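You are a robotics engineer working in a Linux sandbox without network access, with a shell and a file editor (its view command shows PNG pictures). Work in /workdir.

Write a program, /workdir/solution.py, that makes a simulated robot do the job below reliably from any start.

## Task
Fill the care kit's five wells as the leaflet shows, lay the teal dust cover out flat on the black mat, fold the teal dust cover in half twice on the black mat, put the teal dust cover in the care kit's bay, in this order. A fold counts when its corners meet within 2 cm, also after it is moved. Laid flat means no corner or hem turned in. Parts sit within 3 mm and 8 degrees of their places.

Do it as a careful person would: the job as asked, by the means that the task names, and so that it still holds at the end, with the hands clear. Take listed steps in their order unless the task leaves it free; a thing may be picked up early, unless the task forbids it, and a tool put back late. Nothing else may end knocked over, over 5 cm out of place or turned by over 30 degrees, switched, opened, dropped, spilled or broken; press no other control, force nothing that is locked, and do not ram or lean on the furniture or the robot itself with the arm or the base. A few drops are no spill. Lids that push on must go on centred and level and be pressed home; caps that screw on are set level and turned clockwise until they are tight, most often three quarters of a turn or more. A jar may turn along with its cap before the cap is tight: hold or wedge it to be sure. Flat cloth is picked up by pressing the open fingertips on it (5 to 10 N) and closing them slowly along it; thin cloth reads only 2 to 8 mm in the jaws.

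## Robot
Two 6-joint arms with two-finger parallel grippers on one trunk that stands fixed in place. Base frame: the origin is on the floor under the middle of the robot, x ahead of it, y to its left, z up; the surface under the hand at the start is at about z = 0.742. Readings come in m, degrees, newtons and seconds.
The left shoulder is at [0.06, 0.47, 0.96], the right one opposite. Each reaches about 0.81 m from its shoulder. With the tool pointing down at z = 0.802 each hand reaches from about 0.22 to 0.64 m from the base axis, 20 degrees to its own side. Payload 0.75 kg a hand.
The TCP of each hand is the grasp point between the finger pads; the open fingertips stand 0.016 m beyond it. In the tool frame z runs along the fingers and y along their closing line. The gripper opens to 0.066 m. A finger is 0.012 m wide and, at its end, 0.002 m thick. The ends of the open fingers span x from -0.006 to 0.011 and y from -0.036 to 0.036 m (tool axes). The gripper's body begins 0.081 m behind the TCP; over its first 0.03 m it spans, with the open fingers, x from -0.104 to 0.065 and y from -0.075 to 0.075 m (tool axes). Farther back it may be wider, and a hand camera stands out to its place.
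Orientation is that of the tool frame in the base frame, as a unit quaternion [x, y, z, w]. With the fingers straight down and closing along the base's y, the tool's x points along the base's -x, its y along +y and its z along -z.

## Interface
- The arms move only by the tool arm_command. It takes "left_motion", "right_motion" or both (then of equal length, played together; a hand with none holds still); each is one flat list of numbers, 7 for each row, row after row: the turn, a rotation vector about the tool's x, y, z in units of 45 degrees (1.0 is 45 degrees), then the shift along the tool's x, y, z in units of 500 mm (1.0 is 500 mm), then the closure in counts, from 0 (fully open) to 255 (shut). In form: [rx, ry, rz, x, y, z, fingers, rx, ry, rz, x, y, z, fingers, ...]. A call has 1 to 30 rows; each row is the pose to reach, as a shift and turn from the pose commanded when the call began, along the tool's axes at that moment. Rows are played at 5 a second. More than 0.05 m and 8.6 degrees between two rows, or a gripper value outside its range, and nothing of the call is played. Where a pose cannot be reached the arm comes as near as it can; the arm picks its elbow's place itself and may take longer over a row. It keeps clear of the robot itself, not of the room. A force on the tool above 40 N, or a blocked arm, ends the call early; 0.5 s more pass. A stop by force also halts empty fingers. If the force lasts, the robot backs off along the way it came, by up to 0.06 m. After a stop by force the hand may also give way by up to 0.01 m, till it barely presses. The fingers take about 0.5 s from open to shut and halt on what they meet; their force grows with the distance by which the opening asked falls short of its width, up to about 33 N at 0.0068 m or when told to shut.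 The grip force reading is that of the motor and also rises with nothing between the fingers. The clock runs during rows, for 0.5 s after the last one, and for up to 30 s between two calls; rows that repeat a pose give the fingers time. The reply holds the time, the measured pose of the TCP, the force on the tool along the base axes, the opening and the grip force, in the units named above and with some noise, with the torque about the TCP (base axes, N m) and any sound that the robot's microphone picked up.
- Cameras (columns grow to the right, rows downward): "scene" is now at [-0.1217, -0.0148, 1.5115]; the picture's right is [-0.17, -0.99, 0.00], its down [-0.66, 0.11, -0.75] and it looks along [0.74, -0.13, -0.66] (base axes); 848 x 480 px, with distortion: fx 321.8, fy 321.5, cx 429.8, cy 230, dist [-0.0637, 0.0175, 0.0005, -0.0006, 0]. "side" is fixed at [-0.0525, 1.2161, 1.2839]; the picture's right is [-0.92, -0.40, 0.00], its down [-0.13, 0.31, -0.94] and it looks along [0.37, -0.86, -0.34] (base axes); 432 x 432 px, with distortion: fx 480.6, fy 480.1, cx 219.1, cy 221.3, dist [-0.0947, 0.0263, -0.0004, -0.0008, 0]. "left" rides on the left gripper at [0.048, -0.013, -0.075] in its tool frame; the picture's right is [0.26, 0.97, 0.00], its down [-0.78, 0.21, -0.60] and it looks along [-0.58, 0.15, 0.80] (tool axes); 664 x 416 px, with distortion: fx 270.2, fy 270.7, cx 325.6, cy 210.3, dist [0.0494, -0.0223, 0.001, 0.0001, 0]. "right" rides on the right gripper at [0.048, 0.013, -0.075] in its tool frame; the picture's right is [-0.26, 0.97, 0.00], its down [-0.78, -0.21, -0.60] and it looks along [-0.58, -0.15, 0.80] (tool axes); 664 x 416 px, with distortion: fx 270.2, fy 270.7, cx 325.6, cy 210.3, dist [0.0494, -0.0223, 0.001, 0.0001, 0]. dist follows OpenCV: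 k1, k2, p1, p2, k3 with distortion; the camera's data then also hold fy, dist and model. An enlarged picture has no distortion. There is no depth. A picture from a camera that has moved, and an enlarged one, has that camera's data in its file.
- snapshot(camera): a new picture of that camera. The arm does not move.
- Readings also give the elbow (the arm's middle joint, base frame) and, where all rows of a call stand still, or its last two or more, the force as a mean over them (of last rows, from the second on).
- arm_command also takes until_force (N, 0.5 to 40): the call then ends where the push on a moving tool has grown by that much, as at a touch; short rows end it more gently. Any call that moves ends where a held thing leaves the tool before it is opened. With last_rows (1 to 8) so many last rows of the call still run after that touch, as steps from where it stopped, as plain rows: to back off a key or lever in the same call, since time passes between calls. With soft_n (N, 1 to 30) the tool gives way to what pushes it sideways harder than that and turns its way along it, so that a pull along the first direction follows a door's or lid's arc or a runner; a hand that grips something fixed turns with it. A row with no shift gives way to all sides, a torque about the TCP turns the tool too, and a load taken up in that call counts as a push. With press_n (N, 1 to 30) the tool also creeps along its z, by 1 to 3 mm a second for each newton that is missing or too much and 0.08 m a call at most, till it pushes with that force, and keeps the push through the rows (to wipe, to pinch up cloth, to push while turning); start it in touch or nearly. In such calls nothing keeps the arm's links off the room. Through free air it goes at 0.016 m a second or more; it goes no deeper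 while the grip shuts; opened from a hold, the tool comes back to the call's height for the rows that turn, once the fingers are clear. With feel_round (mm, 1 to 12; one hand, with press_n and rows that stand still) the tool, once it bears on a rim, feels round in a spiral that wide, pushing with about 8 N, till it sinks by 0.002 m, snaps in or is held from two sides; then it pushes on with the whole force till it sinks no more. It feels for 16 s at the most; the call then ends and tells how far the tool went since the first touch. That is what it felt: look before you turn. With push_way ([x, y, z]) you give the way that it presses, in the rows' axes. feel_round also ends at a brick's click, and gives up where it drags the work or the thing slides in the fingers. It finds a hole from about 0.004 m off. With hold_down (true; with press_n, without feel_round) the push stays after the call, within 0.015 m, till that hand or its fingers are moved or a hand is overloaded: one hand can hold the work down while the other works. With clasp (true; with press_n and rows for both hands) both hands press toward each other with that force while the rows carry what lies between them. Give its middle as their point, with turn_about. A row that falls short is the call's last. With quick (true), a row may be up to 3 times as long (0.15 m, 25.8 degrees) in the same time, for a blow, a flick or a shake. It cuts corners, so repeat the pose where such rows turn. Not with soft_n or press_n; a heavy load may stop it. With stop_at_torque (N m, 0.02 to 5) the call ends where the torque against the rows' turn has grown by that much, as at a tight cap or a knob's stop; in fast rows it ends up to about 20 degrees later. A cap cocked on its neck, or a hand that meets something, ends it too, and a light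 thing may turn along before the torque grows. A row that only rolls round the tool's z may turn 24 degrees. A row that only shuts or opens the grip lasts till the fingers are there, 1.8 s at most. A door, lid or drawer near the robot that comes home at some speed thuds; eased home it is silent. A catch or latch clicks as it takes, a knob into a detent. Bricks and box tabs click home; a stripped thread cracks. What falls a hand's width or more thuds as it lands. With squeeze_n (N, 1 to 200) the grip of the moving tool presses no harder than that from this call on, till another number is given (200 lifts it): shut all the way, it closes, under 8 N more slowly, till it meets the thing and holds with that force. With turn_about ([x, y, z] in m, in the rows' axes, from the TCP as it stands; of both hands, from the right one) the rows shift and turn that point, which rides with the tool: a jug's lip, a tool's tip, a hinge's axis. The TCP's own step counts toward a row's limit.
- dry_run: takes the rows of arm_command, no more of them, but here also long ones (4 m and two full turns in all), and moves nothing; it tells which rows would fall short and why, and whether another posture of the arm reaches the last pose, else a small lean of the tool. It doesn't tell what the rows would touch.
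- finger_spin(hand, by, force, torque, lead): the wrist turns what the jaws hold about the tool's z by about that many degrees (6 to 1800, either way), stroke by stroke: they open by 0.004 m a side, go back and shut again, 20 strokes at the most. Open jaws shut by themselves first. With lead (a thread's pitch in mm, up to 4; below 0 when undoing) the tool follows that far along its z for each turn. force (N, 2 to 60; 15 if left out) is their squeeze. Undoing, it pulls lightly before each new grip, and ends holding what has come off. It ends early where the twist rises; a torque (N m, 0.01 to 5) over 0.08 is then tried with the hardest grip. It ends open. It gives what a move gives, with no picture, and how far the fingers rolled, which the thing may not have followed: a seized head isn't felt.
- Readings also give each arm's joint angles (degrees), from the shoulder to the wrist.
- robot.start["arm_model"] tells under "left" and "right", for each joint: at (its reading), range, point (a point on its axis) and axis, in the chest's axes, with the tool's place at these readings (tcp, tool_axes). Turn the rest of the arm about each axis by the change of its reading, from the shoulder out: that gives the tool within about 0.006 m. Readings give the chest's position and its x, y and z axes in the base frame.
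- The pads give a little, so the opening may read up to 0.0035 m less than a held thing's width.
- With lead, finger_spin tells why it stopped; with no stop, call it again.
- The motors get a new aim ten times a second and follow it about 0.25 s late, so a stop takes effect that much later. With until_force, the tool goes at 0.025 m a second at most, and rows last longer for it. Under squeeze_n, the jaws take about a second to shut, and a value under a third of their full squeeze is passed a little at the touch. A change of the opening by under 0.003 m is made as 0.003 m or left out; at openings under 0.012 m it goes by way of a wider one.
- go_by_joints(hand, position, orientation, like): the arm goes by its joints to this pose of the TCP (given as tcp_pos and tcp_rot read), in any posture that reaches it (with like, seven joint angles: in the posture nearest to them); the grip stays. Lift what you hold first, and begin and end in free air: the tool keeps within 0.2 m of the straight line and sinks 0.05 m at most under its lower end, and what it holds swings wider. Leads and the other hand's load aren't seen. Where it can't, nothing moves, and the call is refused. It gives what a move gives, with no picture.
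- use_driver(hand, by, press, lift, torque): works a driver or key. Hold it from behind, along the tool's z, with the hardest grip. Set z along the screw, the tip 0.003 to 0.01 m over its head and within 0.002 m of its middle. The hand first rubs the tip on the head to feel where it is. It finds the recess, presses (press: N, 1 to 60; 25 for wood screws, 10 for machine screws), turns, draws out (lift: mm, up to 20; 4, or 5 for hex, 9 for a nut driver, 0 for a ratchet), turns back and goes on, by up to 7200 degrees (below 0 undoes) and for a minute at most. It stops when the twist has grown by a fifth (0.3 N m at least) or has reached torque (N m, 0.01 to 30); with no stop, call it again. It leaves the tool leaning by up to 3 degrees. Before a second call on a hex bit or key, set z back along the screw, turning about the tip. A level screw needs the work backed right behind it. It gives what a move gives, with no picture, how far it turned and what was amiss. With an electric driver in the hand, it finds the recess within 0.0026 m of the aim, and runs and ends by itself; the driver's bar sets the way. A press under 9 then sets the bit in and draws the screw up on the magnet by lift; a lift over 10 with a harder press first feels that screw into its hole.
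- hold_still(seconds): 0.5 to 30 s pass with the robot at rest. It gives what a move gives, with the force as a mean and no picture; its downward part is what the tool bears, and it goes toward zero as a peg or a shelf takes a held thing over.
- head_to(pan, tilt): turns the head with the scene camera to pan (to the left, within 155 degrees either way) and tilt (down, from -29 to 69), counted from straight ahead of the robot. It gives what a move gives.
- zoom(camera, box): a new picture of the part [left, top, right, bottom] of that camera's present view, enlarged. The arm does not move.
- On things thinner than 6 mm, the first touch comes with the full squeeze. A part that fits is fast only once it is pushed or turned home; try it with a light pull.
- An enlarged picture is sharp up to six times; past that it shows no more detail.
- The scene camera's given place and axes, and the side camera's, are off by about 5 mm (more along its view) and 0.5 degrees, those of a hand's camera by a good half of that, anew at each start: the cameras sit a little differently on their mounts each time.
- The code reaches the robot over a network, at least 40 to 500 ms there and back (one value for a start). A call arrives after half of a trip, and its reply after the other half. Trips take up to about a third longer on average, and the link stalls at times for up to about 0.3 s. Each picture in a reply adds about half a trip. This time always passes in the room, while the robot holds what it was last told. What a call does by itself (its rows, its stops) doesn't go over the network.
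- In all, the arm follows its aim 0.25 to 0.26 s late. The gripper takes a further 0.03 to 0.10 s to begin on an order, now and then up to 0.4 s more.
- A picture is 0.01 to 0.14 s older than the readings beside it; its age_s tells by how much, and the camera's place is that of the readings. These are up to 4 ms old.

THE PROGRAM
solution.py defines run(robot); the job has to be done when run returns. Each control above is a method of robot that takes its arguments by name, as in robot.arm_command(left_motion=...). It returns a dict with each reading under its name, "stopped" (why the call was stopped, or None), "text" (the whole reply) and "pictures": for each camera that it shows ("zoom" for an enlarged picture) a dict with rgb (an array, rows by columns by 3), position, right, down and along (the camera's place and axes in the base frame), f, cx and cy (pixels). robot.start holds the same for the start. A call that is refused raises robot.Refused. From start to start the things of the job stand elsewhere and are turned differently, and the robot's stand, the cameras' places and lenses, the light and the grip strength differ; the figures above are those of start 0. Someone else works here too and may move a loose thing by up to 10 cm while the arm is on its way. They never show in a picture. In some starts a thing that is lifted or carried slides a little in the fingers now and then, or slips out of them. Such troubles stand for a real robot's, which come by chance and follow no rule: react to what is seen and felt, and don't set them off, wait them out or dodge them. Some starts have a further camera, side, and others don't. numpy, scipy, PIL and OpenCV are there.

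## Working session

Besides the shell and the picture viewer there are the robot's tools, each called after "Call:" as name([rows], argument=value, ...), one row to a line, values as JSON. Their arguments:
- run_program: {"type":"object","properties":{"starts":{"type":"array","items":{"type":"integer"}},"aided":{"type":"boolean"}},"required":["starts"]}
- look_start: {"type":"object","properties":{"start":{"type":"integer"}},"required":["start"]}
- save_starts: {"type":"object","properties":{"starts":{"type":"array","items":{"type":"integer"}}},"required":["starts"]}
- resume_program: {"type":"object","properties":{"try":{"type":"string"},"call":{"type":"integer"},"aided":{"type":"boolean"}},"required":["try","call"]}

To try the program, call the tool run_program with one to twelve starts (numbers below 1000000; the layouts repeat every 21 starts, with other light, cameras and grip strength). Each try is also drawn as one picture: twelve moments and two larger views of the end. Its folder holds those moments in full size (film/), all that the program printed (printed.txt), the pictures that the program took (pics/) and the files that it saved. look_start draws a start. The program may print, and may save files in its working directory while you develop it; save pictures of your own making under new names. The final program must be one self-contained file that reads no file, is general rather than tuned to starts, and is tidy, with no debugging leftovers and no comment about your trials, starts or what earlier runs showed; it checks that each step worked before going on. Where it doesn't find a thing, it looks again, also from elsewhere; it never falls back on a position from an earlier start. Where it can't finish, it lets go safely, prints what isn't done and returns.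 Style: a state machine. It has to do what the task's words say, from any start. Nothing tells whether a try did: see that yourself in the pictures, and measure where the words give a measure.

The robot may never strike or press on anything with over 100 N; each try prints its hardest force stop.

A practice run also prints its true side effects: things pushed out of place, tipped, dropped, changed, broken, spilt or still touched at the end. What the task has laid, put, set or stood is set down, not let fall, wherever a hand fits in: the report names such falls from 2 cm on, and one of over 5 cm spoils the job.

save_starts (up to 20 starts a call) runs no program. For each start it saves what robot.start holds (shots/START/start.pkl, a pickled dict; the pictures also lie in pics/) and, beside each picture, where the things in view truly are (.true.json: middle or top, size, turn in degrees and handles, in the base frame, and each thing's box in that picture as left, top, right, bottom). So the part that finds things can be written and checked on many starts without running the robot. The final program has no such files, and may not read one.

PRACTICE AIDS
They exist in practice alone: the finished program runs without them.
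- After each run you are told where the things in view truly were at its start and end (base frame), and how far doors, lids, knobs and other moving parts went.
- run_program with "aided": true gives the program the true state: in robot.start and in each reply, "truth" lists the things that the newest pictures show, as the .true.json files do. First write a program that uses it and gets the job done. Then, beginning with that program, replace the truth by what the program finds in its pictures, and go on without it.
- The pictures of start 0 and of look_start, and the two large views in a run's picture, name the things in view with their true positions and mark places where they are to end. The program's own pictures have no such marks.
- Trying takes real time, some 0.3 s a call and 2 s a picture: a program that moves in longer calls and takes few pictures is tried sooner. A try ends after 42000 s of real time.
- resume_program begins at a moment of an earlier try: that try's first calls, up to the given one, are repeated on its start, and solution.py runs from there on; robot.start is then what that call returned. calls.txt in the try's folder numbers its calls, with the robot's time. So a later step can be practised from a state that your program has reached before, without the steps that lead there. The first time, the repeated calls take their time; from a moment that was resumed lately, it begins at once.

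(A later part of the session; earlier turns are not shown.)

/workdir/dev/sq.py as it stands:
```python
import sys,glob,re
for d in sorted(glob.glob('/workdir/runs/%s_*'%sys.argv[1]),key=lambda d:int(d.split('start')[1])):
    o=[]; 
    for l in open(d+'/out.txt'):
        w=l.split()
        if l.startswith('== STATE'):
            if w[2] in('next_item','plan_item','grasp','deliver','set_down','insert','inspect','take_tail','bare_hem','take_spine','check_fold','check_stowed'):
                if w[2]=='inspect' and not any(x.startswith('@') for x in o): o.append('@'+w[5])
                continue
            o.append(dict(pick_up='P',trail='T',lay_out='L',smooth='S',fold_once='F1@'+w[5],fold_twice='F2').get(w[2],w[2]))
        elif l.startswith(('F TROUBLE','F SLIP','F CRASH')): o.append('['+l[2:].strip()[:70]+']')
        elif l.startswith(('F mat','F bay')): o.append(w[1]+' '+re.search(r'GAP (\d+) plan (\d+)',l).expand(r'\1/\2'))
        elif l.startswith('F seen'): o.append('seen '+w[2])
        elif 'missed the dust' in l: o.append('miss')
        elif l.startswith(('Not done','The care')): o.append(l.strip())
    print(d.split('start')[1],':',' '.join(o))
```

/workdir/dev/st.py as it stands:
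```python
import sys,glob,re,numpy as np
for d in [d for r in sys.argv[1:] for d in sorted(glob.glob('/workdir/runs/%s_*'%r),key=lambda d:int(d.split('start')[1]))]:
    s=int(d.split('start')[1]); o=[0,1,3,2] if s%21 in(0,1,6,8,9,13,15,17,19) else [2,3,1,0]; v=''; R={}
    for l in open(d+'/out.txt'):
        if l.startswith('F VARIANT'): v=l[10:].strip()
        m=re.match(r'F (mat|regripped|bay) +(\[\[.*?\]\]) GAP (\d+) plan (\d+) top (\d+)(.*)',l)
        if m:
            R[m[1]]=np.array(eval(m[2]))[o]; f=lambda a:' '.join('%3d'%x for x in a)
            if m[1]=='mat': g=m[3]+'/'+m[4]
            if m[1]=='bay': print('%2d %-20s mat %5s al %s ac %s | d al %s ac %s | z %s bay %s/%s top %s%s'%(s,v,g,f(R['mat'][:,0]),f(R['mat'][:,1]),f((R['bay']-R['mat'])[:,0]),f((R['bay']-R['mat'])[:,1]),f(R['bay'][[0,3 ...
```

Call:
run_program(starts=[21,22,23,25,27,29,32,34,36,38,40,41], aided=true)

```text
start 21: the program ran to its end; ended at 1428 s after 700 calls; force stops 0; side effects: kit cover is still touched; picture: runs/137_start21/film.png
truly, at the start (base frame, m): small grease tub middle [0.309, 0.429, 0.764], turned 64.0 degrees; oil dropper bottle middle [0.455, 0.404, 0.789], turned -153.0 degrees; spare tap tube middle [0.472, 0.466, 0.784], turned -106.0 degrees; push grease gun middle [0.605, 0.455, 0.789], turned 47.0 degrees; fuse vial middle [0.557, 0.459, 0.768], turned -100.0 degrees; teal dust cover middle [0.506, 0.051, 0.767], its own corners [[0.529, 0.1, 0.743], [0.612, 0.043, 0.744], [0.464, 0.088, 0.779], [0.361, 0.024, 0.743]], 18% lying open; black mat top [0.48, 0.12, 0.742], turned -90.0 degrees; care kit's bay top [0.515, -0.275, 0.744], turned -90.0 degrees; care kit case middle [0.482, -0.275, 0.757], turned -90.0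 degrees
truly, at the end (base frame, m): small grease tub middle [0.33, -0.188, 0.768], turned 64.0 degrees; oil dropper bottle middle [0.33, -0.24, 0.793], turned 161.0 degrees; spare tap tube middle [0.33, -0.283, 0.788], turned -137.0 degrees; push grease gun middle [0.329, -0.324, 0.793], turned -13.0 degrees; fuse vial middle [0.33, -0.366, 0.772], turned -157.0 degrees; teal dust cover middle [0.506, 0.086, 0.755], its own corners [[0.54, 0.272, 0.749], [0.336, 0.256, 0.773], [0.529, -0.054, 0.775], [0.558, -0.106, 0.78]], 50% lying open; black mat top [0.48, 0.12, 0.742], turned -90.0 degrees; care kit's bay top [0.514, -0.275, 0.744], turned -90.0 degrees; care kit case middle [0.481, -0.275, 0.757], turned -90.0 degrees; care kit leaflet middle [0.797, 0.247, 0.873], turned -87.0 degrees

start 22: the program ran to its end; ended at 1405 s after 645 calls; force stops 0; side effects: none; picture: runs/137_start22/film.png
truly, at the start (base frame, m): small grease tub middle [0.551, 0.331, 0.765], turned -171.0 degrees; oil dropper bottle middle [0.507, 0.396, 0.789], turned 150.0 degrees; spare tap tube middle [0.313, 0.494, 0.784], turned -66.0 degrees; push grease gun middle [0.388, 0.386, 0.789], turned -175.0 degrees; fuse vial middle [0.573, 0.502, 0.768], turned -5.0 degrees; teal dust cover middle [0.497, 0.06, 0.762], its own corners [[0.512, 0.115, 0.743], [0.608, 0.097, 0.743], [0.414, 0.062, 0.754], [0.345, 0.026, 0.743]], 21% lying open; black mat top [0.48, 0.07, 0.742], turned -90.0 degrees; care kit's bay top [0.515, -0.325, 0.744], turned -90.0 degrees; care kit case middle [0.482, -0.325, 0.757], turned -90.0 degrees
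truly, at the end (base frame, m): small grease tub middle [0.332, -0.237, 0.768], turned 114.0 degrees; oil dropper bottle middle [0.331, -0.289, 0.793], turned -164.0 degrees; spare tap tube middle [0.332, -0.332, 0.788], turned -97.0 degrees; push grease gun middle [0.331, -0.372, 0.793], turned 79.0 degrees; fuse vial middle [0.331, -0.415, 0.772], turned -5.0 degrees; teal dust cover middle [0.424, 0.012, 0.747], its own corners [[0.3, 0.009, 0.743], [0.296, 0.014, 0.744], [0.294, 0.014, 0.746], [0.304, 0.018, 0.751]], 25% lying open; black mat top [0.48, 0.07, 0.742], turned -90.0 degrees; care kit's bay top [0.516, -0.324, 0.744], turned -90.0 degrees; care kit case middle [0.483, -0.324, 0.757], turned -90.0 degrees

start 23: the program ran to its end; ended at 1477 s after 680 calls; force stops 0; side effects: none; picture: runs/137_start23/film.png
truly, at the start (base frame, m): small grease tub middle [0.314, 0.096, 0.764], turned -86.0 degrees; oil dropper bottle middle [0.376, 0.255, 0.789], turned -178.0 degrees; spare tap tube middle [0.378, 0.164, 0.784], turned -102.0 degrees; push grease gun middle [0.469, 0.33, 0.789], turned 18.0 degrees; fuse vial middle [0.549, 0.128, 0.768], turned 152.0 degrees; teal dust cover middle [0.489, -0.123, 0.767], its own corners [[0.524, -0.077, 0.743], [0.592, -0.155, 0.743], [0.504, -0.099, 0.806], [0.324, -0.089, 0.743]], 21% lying open; black mat top [0.48, -0.18, 0.742], turned -90.0 degrees; care kit's bay top [0.515, -0.575, 0.744], turned -90.0 degrees; care kit case middle [0.482, -0.575, 0.757], turned -90.0 degrees
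truly, at the end (base frame, m): small grease tub middle [0.335, -0.494, 0.768], turned -173.0 degrees; oil dropper bottle middle [0.334, -0.546, 0.793], turned 16.0 degrees; spare tap tube middle [0.334, -0.59, 0.788], turned -101.0 degrees; push grease gun middle [0.332, -0.631, 0.793], turned -162.0 degrees; fuse vial middle [0.333, -0.674, 0.772], turned 121.0 degrees; teal dust cover middle [0.489, -0.602, 0.749], its own corners [[0.541, -0.494, 0.76], [0.537, -0.485, 0.751], [0.548, -0.486, 0.747], [0.55, -0.488, 0.745]], 25% lying open; black mat top [0.48, -0.18, 0.742], turned -90.0 degrees; care kit's bay top [0.518, -0.582, 0.744], turned -90.0 degrees; care kit case middle [0.485, -0.582, 0.757], turned -90.0 degrees; care kit leaflet middle [0.801, -0.129, 0.873], turned -92.0 degrees

start 25: the program ran to its end; ended at 1426 s after 606 calls; force stops 0; side effects: none; picture: runs/137_start25/film.png
truly, at the start (base frame, m): small grease tub middle [0.618, 0.352, 0.764], turned -72.0 degrees; oil dropper bottle middle [0.356, 0.219, 0.789], turned 28.0 degrees; spare tap tube middle [0.398, 0.281, 0.784], turned -112.0 degrees; push grease gun middle [0.501, 0.252, 0.789], turned -107.0 degrees; fuse vial middle [0.628, 0.201, 0.768], turned 5.0 degrees; teal dust cover middle [0.516, -0.122, 0.766], its own corners [[0.553, -0.078, 0.743], [0.619, -0.152, 0.745], [0.474, -0.091, 0.777], [0.375, -0.097, 0.743]], 18% lying open; black mat top [0.48, -0.08, 0.742], turned -90.0 degrees; care kit's bay top [0.515, -0.475, 0.744], turned -90.0 degrees
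truly, at the end (base frame, m): small grease tub middle [0.335, -0.395, 0.768], turned -162.0 degrees; oil dropper bottle middle [0.335, -0.447, 0.793], turned 12.0 degrees; spare tap tube middle [0.334, -0.491, 0.788], turned -126.0 degrees; push grease gun middle [0.334, -0.531, 0.793], turned -138.0 degrees; fuse vial middle [0.334, -0.573, 0.772], turned -23.0 degrees; teal dust cover middle [0.5, -0.501, 0.749], its own corners [[0.569, -0.39, 0.745], [0.567, -0.387, 0.75], [0.558, -0.386, 0.755], [0.557, -0.397, 0.754]], 25% lying open; black mat top [0.48, -0.08, 0.742], turned -90.0 degrees; care kit's bay top [0.519, -0.483, 0.744], turned -90.0 degrees; care kit case middle [0.486, -0.483, 0.757], turned -90.0 degrees; care kit leaflet middle [0.805, -0.076, 0.873], turned -93.0 degrees

start 27: the program ran to its end; ended at 1407 s after 675 calls; force stops 0; side effects: none; picture: runs/137_start27/film.png
truly, at the start (base frame, m): small grease tub middle [0.476, 0.448, 0.764], turned -158.0 degrees; oil dropper bottle middle [0.375, 0.445, 0.789], turned -63.0 degrees; spare tap tube middle [0.349, 0.532, 0.784], turned -112.0 degrees; push grease gun middle [0.523, 0.556, 0.789], turned 86.0 degrees; fuse vial middle [0.319, 0.467, 0.768], turned -177.0 degrees; teal dust cover middle [0.497, 0.111, 0.766], its own corners [[0.535, 0.154, 0.743], [0.608, 0.08, 0.745], [0.532, 0.127, 0.809], [0.351, 0.154, 0.743]], 18% lying open; black mat top [0.48, 0.12, 0.742], turned -90.0 degrees; care kit's bay top [0.515, -0.275, 0.744], turned -90.0 degrees; care kit case middle [0.482, -0.275, 0.757], turned -90.0 degrees
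truly, at the end (base frame, m): small grease tub middle [0.333, -0.19, 0.768], turned 125.0 degrees; oil dropper bottle middle [0.332, -0.241, 0.793], turned -107.0 degrees; spare tap tube middle [0.332, -0.285, 0.788], turned -156.0 degrees; push grease gun middle [0.332, -0.325, 0.793], turned 19.0 degrees; fuse vial middle [0.331, -0.368, 0.772], turned 129.0 degrees; teal dust cover middle [0.459, 0.115, 0.745], its own corners [[0.615, 0.327, 0.757], [0.318, 0.327, 0.752], [0.31, -0.104, 0.745], [0.576, -0.086, 0.759]], 92% lying open; black mat top [0.48, 0.12, 0.742], turned -90.0 degrees; care kit's bay top [0.517, -0.278, 0.744], turned -90.0 degrees; care kit case middle [0.484, -0.277, 0.757], turned -90.0 degrees; care kit leaflet middle [0.824, 0.252, 0.873], turned -76.0 degrees

start 29: the program crashed; ended at 20 s after 21 calls; force stops 1, the hardest at 41 N; side effects: none; picture: runs/137_start29/film.png
truly, at the start (base frame, m): small grease tub middle [0.52, 0.424, 0.764], turned 115.0 degrees; oil dropper bottle middle [0.527, 0.607, 0.789], turned 139.0 degrees; spare tap tube middle [0.408, 0.506, 0.784], turned -101.0 degrees; push grease gun middle [0.63, 0.427, 0.789], turned -6.0 degrees; fuse vial middle [0.553, 0.512, 0.768], turned 47.0 degrees; teal dust cover middle [0.485, 0.129, 0.768], its own corners [[0.519, 0.183, 0.743], [0.6, 0.113, 0.743], [0.461, 0.187, 0.775], [0.324, 0.165, 0.743]], 23% lying open; care kit's bay top [0.515, -0.275, 0.744], turned -90.0 degrees; care kit case middle [0.482, -0.275, 0.757], turned -90.0 degrees
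truly, at the end (base frame, m): small grease tub middle [0.52, 0.424, 0.764], turned 115.0 degrees; oil dropper bottle middle [0.527, 0.607, 0.789], turned 139.0 degrees; spare tap tube middle [0.408, 0.506, 0.784], turned -101.0 degrees; push grease gun middle [0.63, 0.427, 0.789], turned -6.0 degrees; fuse vial middle [0.553, 0.512, 0.768], turned 47.0 degrees; teal dust cover middle [0.485, 0.129, 0.768], its own corners [[0.519, 0.183, 0.743], [0.6, 0.113, 0.743], [0.461, 0.187, 0.775], [0.324, 0.165, 0.743]], 23% lying open; black mat top [0.48, 0.12, 0.742], turned -90.0 degrees; care kit's bay top [0.515, -0.275, 0.744], turned -90.0 degrees; care kit case middle [0.482, -0.275, 0.757], turned -90.0 degrees
Traceback (most recent call last):
  File "solution.py", line 2939, in run
    spy,job,rig=quick_setup(robot); JOB=job; PICS.clear()
                ~~~~~~~~~~~^^^^^^^
  File "solution.py", line 2711, in quick_setup
    job.calibrate(); d={h:rig[h].fit for h in HANDS}; d['mat']=(job.mat.centre,job.mat.turn); d['head']=(rig.head_turn,rig.head_shift)
    ~~~~~~~~~~~~~^^
  File "solution.py", line 1783, in calibrate
    rig.jump(name, q)
    ~~~~~~~~^^^^^^^^^
  File "solution.py", line 358, in jump
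    self.note(self.robot.go_by_joints(hand=name, position=pos.tolist(), like=like.tolist(),
              ~~~~~~~~~~~~~~~~~~~~~~~^^^^^^^^^^^^^^^^^^^^^^^^^^^^^^^^^^^^^^^^^^^^^^^^^^^^^^
  File "solution.py", line 2660, in g
    s.n+=1; r=f(**kw)
              ~^^^^^^
Refused: it found no way there; nothing moved

start 32: the program ran to its end; ended at 1402 s after 626 calls; force stops 1, the hardest at 40 N; side effects: none; picture: runs/137_start32/film.png
truly, at the start (base frame, m): small grease tub middle [0.707, 0.328, 0.764], turned -119.0 degrees; oil dropper bottle middle [0.485, 0.231, 0.789], turned -80.0 degrees; spare tap tube middle [0.289, 0.318, 0.784], turned -93.0 degrees; push grease gun middle [0.511, 0.304, 0.789], turned 8.0 degrees; fuse vial middle [0.359, 0.369, 0.768], turned -63.0 degrees; teal dust cover middle [0.508, -0.102, 0.765], its own corners [[0.541, -0.051, 0.743], [0.619, -0.117, 0.745], [0.497, -0.064, 0.794], [0.35, -0.084, 0.743]], 20% lying open; black mat top [0.48, -0.08, 0.742], turned -90.0 degrees; care kit's bay top [0.515, -0.475, 0.744], turned -90.0 degrees
truly, at the end (base frame, m): small grease tub middle [0.332, -0.396, 0.768], turned 161.0 degrees; oil dropper bottle middle [0.333, -0.448, 0.793], turned -65.0 degrees; spare tap tube middle [0.333, -0.491, 0.788], turned -108.0 degrees; push grease gun middle [0.334, -0.532, 0.793], turned -42.0 degrees; fuse vial middle [0.333, -0.575, 0.772], turned -108.0 degrees; teal dust cover middle [0.526, -0.244, 0.761], its own corners [[0.535, -0.129, 0.746], [0.531, -0.132, 0.755], [0.452, -0.203, 0.743], [0.559, -0.147, 0.743]], 21% lying open; black mat top [0.48, -0.08, 0.742], turned -90.0 degrees; care kit's bay top [0.518, -0.482, 0.744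], turned -90.0 degrees; care kit case middle [0.485, -0.482, 0.757], turned -90.0 degrees

start 34: the program ran to its end; ended at 1509 s after 759 calls; force stops 0; side effects: none; picture: runs/137_start34/film.png
truly, at the start (base frame, m): small grease tub middle [0.448, 0.451, 0.764], turned -99.0 degrees; oil dropper bottle middle [0.595, 0.437, 0.789], turned -134.0 degrees; spare tap tube middle [0.376, 0.465, 0.784], turned -88.0 degrees; push grease gun middle [0.296, 0.527, 0.789], turned -120.0 degrees; fuse vial middle [0.546, 0.397, 0.768], turned -160.0 degrees; teal dust cover middle [0.494, 0.182, 0.765], its own corners [[0.528, 0.222, 0.743], [0.587, 0.145, 0.747], [0.503, 0.224, 0.805], [0.339, 0.209, 0.743]], 19% lying open; black mat top [0.48, 0.12, 0.742], turned -90.0 degrees; care kit's bay top [0.515, -0.275, 0.744], turned -90.0 degrees; care kit case middle [0.482, -0.275, 0.757], turned -90.0 degrees
truly, at the end (base frame, m): small grease tub middle [0.331, -0.19, 0.768], turned -174.0 degrees; oil dropper bottle middle [0.332, -0.241, 0.793], turned 166.0 degrees; spare tap tube middle [0.331, -0.285, 0.788], turned -119.0 degrees; push grease gun middle [0.331, -0.325, 0.793], turned 164.0 degrees; fuse vial middle [0.331, -0.367, 0.772], turned 154.0 degrees; teal dust cover middle [0.424, 0.007, 0.746], its own corners [[0.3, 0.011, 0.745], [0.297, 0.018, 0.743], [0.289, 0.011, 0.748], [0.309, 0.013, 0.765]], 27% lying open; black mat top [0.48, 0.12, 0.742], turned -90.0 degrees; care kit's bay top [0.516, -0.277, 0.744], turned -90.0 degrees

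start 36: the program ran to its end; ended at 1406 s after 566 calls; force stops 0; side effects: kit cover is still touched; picture: runs/137_start36/film.png
truly, at the start (base frame, m): small grease tub middle [0.478, 0.512, 0.764], turned -47.0 degrees; oil dropper bottle middle [0.58, 0.491, 0.789], turned 86.0 degrees; spare tap tube middle [0.395, 0.416, 0.784], turned -75.0 degrees; push grease gun middle [0.324, 0.458, 0.789], turned -50.0 degrees; fuse vial middle [0.472, 0.428, 0.768], turned 49.0 degrees; teal dust cover middle [0.471, 0.042, 0.766], its own corners [[0.495, 0.092, 0.743], [0.583, 0.058, 0.743], [0.425, 0.012, 0.779], [0.32, -0.015, 0.743]], 20% lying open; black mat top [0.48, 0.12, 0.742], turned -90.0 degrees; care kit's bay top [0.515, -0.275, 0.744], turned -90.0 degrees; care kit case middle [0.482, -0.275, 0.757], turned -90.0 degrees
truly, at the end (base frame, m): small grease tub middle [0.336, -0.184, 0.768], turned -152.0 degrees; oil dropper bottle middle [0.336, -0.237, 0.793], turned -35.0 degrees; spare tap tube middle [0.335, -0.28, 0.788], turned -137.0 degrees; push grease gun middle [0.335, -0.32, 0.793], turned 175.0 degrees; fuse vial middle [0.335, -0.363, 0.772], turned -86.0 degrees; teal dust cover middle [0.486, -0.098, 0.799], its own corners [[0.438, -0.067, 0.746], [0.479, 0.12, 0.793], [0.452, -0.172, 0.765], [0.518, -0.303, 0.95]], 35% lying open; black mat top [0.48, 0.12, 0.742], turned -90.0 degrees; care kit's bay top [0.52, -0.272, 0.744], turned -90.0 degrees; care kit case middle [0.487, -0.271, 0.757], turned -90.0 degrees; care kit leaflet middle [0.833, 0.217, 0.873], turned -88.0 degrees

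start 38: the program ran to its end; ended at 1415 s after 701 calls; force stops 0; side effects: none; picture: runs/137_start38/film.png
truly, at the start (base frame, m): small grease tub middle [0.457, 0.537, 0.764], turned 55.0 degrees; oil dropper bottle middle [0.636, 0.515, 0.789], turned -22.0 degrees; spare tap tube middle [0.375, 0.553, 0.784], turned -77.0 degrees; push grease gun middle [0.407, 0.44, 0.789], turned 129.0 degrees; fuse vial middle [0.334, 0.512, 0.768], turned 132.0 degrees; teal dust cover middle [0.469, 0.068, 0.769], its own corners [[0.484, 0.126, 0.743], [0.574, 0.066, 0.743], [0.429, 0.102, 0.761], [0.309, 0.032, 0.743]], 20% lying open; black mat top [0.48, 0.12, 0.742], turned -90.0 degrees; care kit's bay top [0.515, -0.275, 0.744], turned -90.0 degrees; care kit case middle [0.482, -0.275, 0.757], turned -90.0 degrees
truly, at the end (base frame, m): small grease tub middle [0.333, -0.19, 0.768], turned -65.0 degrees; oil dropper bottle middle [0.333, -0.241, 0.793], turned -114.0 degrees; spare tap tube middle [0.334, -0.285, 0.788], turned -137.0 degrees; push grease gun middle [0.333, -0.325, 0.793], turned 38.0 degrees; fuse vial middle [0.333, -0.368, 0.772], turned 7.0 degrees; teal dust cover middle [0.462, 0.129, 0.744], its own corners [[0.32, 0.359, 0.747], [0.628, 0.324, 0.759], [0.594, -0.097, 0.76], [0.303, -0.073, 0.743]], 96% lying open; black mat top [0.48, 0.12, 0.742], turned -90.0 degrees; care kit's bay top [0.518, -0.277, 0.744], turned -90.0 degrees; care kit case middle [0.485, -0.277, 0.757], turned -90.0 degrees; care kit leaflet middle [0.835, 0.284, 0.873], turned -98.0 degrees

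start 40: the program ran to its end; ended at 1411 s after 592 calls; force stops 8, the hardest at 54 N; side effects: kit cover is still touched; picture: runs/137_start40/film.png
truly, at the start (base frame, m): small grease tub middle [0.446, 0.438, 0.764], turned 120.0 degrees; oil dropper bottle middle [0.554, 0.47, 0.789], turned -43.0 degrees; spare tap tube middle [0.388, 0.504, 0.784], turned -91.0 degrees; push grease gun middle [0.296, 0.484, 0.789], turned -16.0 degrees; fuse vial middle [0.341, 0.549, 0.768], turned 14.0 degrees; teal dust cover middle [0.533, 0.155, 0.767], its own corners [[0.57, 0.204, 0.743], [0.64, 0.137, 0.744], [0.549, 0.209, 0.81], [0.371, 0.154, 0.743]], 20% lying open; black mat top [0.48, 0.12, 0.742], turned -90.0 degrees; care kit's bay top [0.515, -0.275, 0.744], turned -90.0 degrees; care kit case middle [0.482, -0.275, 0.757], turned -90.0 degrees
truly, at the end (base frame, m): small grease tub middle [0.345, -0.037, 0.766], turned 87.0 degrees; oil dropper bottle middle [0.326, -0.239, 0.793], turned -121.0 degrees; spare tap tube middle [0.325, -0.282, 0.788], turned -145.0 degrees; push grease gun middle [0.325, -0.324, 0.793], turned -64.0 degrees; fuse vial middle [0.325, -0.366, 0.772], turned -62.0 degrees; teal dust cover middle [0.475, 0.108, 0.754], its own corners [[0.337, -0.065, 0.746], [0.621, -0.051, 0.793], [0.61, 0.324, 0.795], [0.327, 0.321, 0.743]], 87% lying open; black mat top [0.48, 0.12, 0.742], turned -90.0 degrees; care kit's bay top [0.51, -0.276, 0.744], turned -90.0 degrees; care kit leaflet middle [0.847, 0.185, 0.873], turned -101.0 degrees; care kit case middle [0.477, -0.275, 0.757], turned -90.0 degrees

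start 41: the program ran to its end; ended at 1401 s after 562 calls; force stops 0; side effects: none; picture: runs/137_start41/film.png
truly, at the start (base frame, m): small grease tub middle [0.364, 0.237, 0.764], turned -119.0 degrees; oil dropper bottle middle [0.635, 0.226, 0.789], turned 132.0 degrees; spare tap tube middle [0.449, 0.205, 0.784], turned -115.0 degrees; push grease gun middle [0.296, 0.43, 0.789], turned 84.0 degrees; fuse vial middle [0.289, 0.202, 0.768], turned 37.0 degrees; teal dust cover middle [0.46, -0.155, 0.764], its own corners [[0.485, -0.097, 0.743], [0.571, -0.148, 0.743], [0.357, -0.237, 0.758], [0.312, -0.182, 0.743]], 21% lying open; black mat top [0.48, -0.08, 0.742], turned -90.0 degrees; care kit's bay top [0.515, -0.475, 0.744], turned -90.0 degrees; care kit case middle [0.482, -0.475, 0.757], turned -90.0 degrees
truly, at the end (base frame, m): small grease tub middle [0.329, -0.389, 0.768], turned 165.0 degrees; oil dropper bottle middle [0.329, -0.441, 0.793], turned 117.0 degrees; spare tap tube middle [0.33, -0.484, 0.788], turned -130.0 degrees; push grease gun middle [0.331, -0.525, 0.793], turned 39.0 degrees; fuse vial middle [0.33, -0.566, 0.772], turned 22.0 degrees; teal dust cover middle [0.465, -0.075, 0.744], its own corners [[0.308, -0.282, 0.743], [0.616, -0.294, 0.748], [0.629, 0.129, 0.744], [0.323, 0.145, 0.753]], 97% lying open; black mat top [0.48, -0.08, 0.742], turned -90.0 degrees; care kit's bay top [0.515, -0.475, 0.744], turned -90.0 degrees; care kit case middle [0.482, -0.475, 0.757], turned -90.0 degrees
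```

```bash
cd /workdir/dev; python3 st.py 137; python3 sq.py 137
```

```text
23                      mat  11/9 al  -1  -4   0   5 ac  -1   1  -3   3 | d al   7   0  -2  -5 ac  -6  -8   6   8 | z  11   3 bay 20/19 top 38 [49, 91]
23                      mat 17/13 al  -1  -4  -2   7 ac  -3  -4   4   2 | d al   7   1   0  -7 ac   0  -3   0   4 | z  18   3 bay 18/13 top 40 [25, 94]
25                      mat 13/11 al   3  -4  -5   6 ac  -1   3  -2   0 | d al   4  -2  -1  -2 ac  -9  -8   7  10 | z  12   3 bay 22/20 top 34 [51, 86]
25                      mat   9/7 al   0  -3  -2   4 ac  -1   0   0   1 | d al   7  -1  -1  -4 ac  -5  -5   4   5 | z  12   3 bay 17/14 top 36 [45, 91]
27                      mat 11/10 al   4  -4  -3   3 ac  -3  -5   5   3 | d al   6  -3  -3   1 ac  -2   0   0   1 | z   8   3 bay 20/19 top 36 [-97, 73]
32                      mat 16/12 al   1  -5  -3   7 ac  -1   0  -2   2 | d al   5   1  -1  -6 ac  -4  -4   4   5 | z  23   7 bay 21/13 top 36 [44, 85]
32                      mat 23/16 al  -2  -3  -4   8 ac  -7  -1   3   6 | d al  12  10  -8 -12 ac -13 -12  10  14 | z  20   6 bay 44/41 top 44 [24, 90]
34                      mat 13/12 al   7  -4  -5   3 ac   0   0   2  -1 | d al   4  -2  -1  -3 ac  -4   1   1   2 | z   9   3 bay 19/18 top 40 [-91, 75]
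38                      mat 23/10 al   5  -2  -3   0 ac   1  -5   3   1 | d al   9  -3  -3  -3 ac  -3   2   0   1 | z  25   3 bay 29/21 top 35 [-82, 86]
21 : @309 P T L L L S F1@496 F2 mat 22/16 seen 22 unfold T L L S F1@791 F2 [TROUBLE fold_twice the hems of the first fold do not lie as they shoul] leave_cloth unfold miss [TROUBLE unfold the fingers missed the dust cover] leave_cloth unfold T L miss L P T L L S S F1@1182 F2 [TROUBLE fold_twice a pinch has missed a layer] leave_cloth unfold T L L
22 : @346 P T L L L P T L L S F1@647 F2 [TROUBLE fold_twice a pinch has missed a layer] leave_cloth unfold T L L L L L P T L P T L L S F1@1242 F2 mat 13/11 seen 17
23 : search [TROUBLE grasp the grease tub does not stand as it did] recover_item search @377 P T L L S F1@534 F2 mat 11/9 seen 4 stow bay 20/19 seen 20 unfold T L L L L [SLIP lay_out the load slipped out of the fingers] recover_cloth T L L P T L L L L S F1@1284 F2 mat 17/13 seen 10 stow bay 18/13 seen 16
25 : @380 P T L L L S F1@584 F2 mat 13/11 seen 12 stow bay 22/20 seen 22 unfold T L P T L L L L L L S F1@1220 F2 mat 9/7 seen 9 stow bay 17/14 seen 17
27 : @320 P T L L L S F1@507 F2 mat 11/10 seen 11 stow bay 20/19 seen 17 unfold T L P T L L miss L L S F1@1038 F2 [TROUBLE fold_twice a pinch has missed a layer] leave_cloth unfold T L miss P T L L L
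29 : 
32 : [TROUBLE grasp the grease tub is no longer where it was] recover_item @373 P T L [SLIP lay_out the load slipped out of the fingers] recover_cloth T L L L S F1@623 F2 mat 16/12 seen 12 stow bay 21/13 seen 17 unfold T P T P T L P T L L S F1@1136 F2 mat 23/16 seen 10 stow bay 44/41 seen 47 unfold T
34 : @299 P T L L S F1@443 F2 mat 13/12 seen 15 stow bay 19/18 seen 20 unfold T L L L S F1@806 F2 mat 17/16 seen 20 unfold T L P T L L L L P T L L S F1@1368 F2 mat 26/20 seen 27
36 : @478 P T L L L S F1@709 F2 [TROUBLE fold_twice the hems of the first fold do not lie as they shoul] leave_cloth unfold T L L L L P T L L L L L L P T
38 : @368 P T L L S F1@520 F2 mat 23/10 seen 16 stow bay 29/21 seen 20 unfold T L L S F1@891 F2 [TROUBLE fold_twice a pinch has missed a layer] leave_cloth unfold T L L S F1@1178 F2 [TROUBLE fold_twice a pinch has missed a layer] leave_cloth unfold T L L
40 : [SLIP deliver the load slipped out of the fingers] recover_item [TROUBLE grasp the grease tub is no longer where it was] recover_item @612 P T P T L L miss L L P T L L L L P T L L L L
41 : @369 P T [SLIP trail the load slipped out of the fingers] return_cloth recover_cloth P T L P T L miss P miss P T L P T L P T L P T L P T L P T L P T L P T L P T L L S
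```

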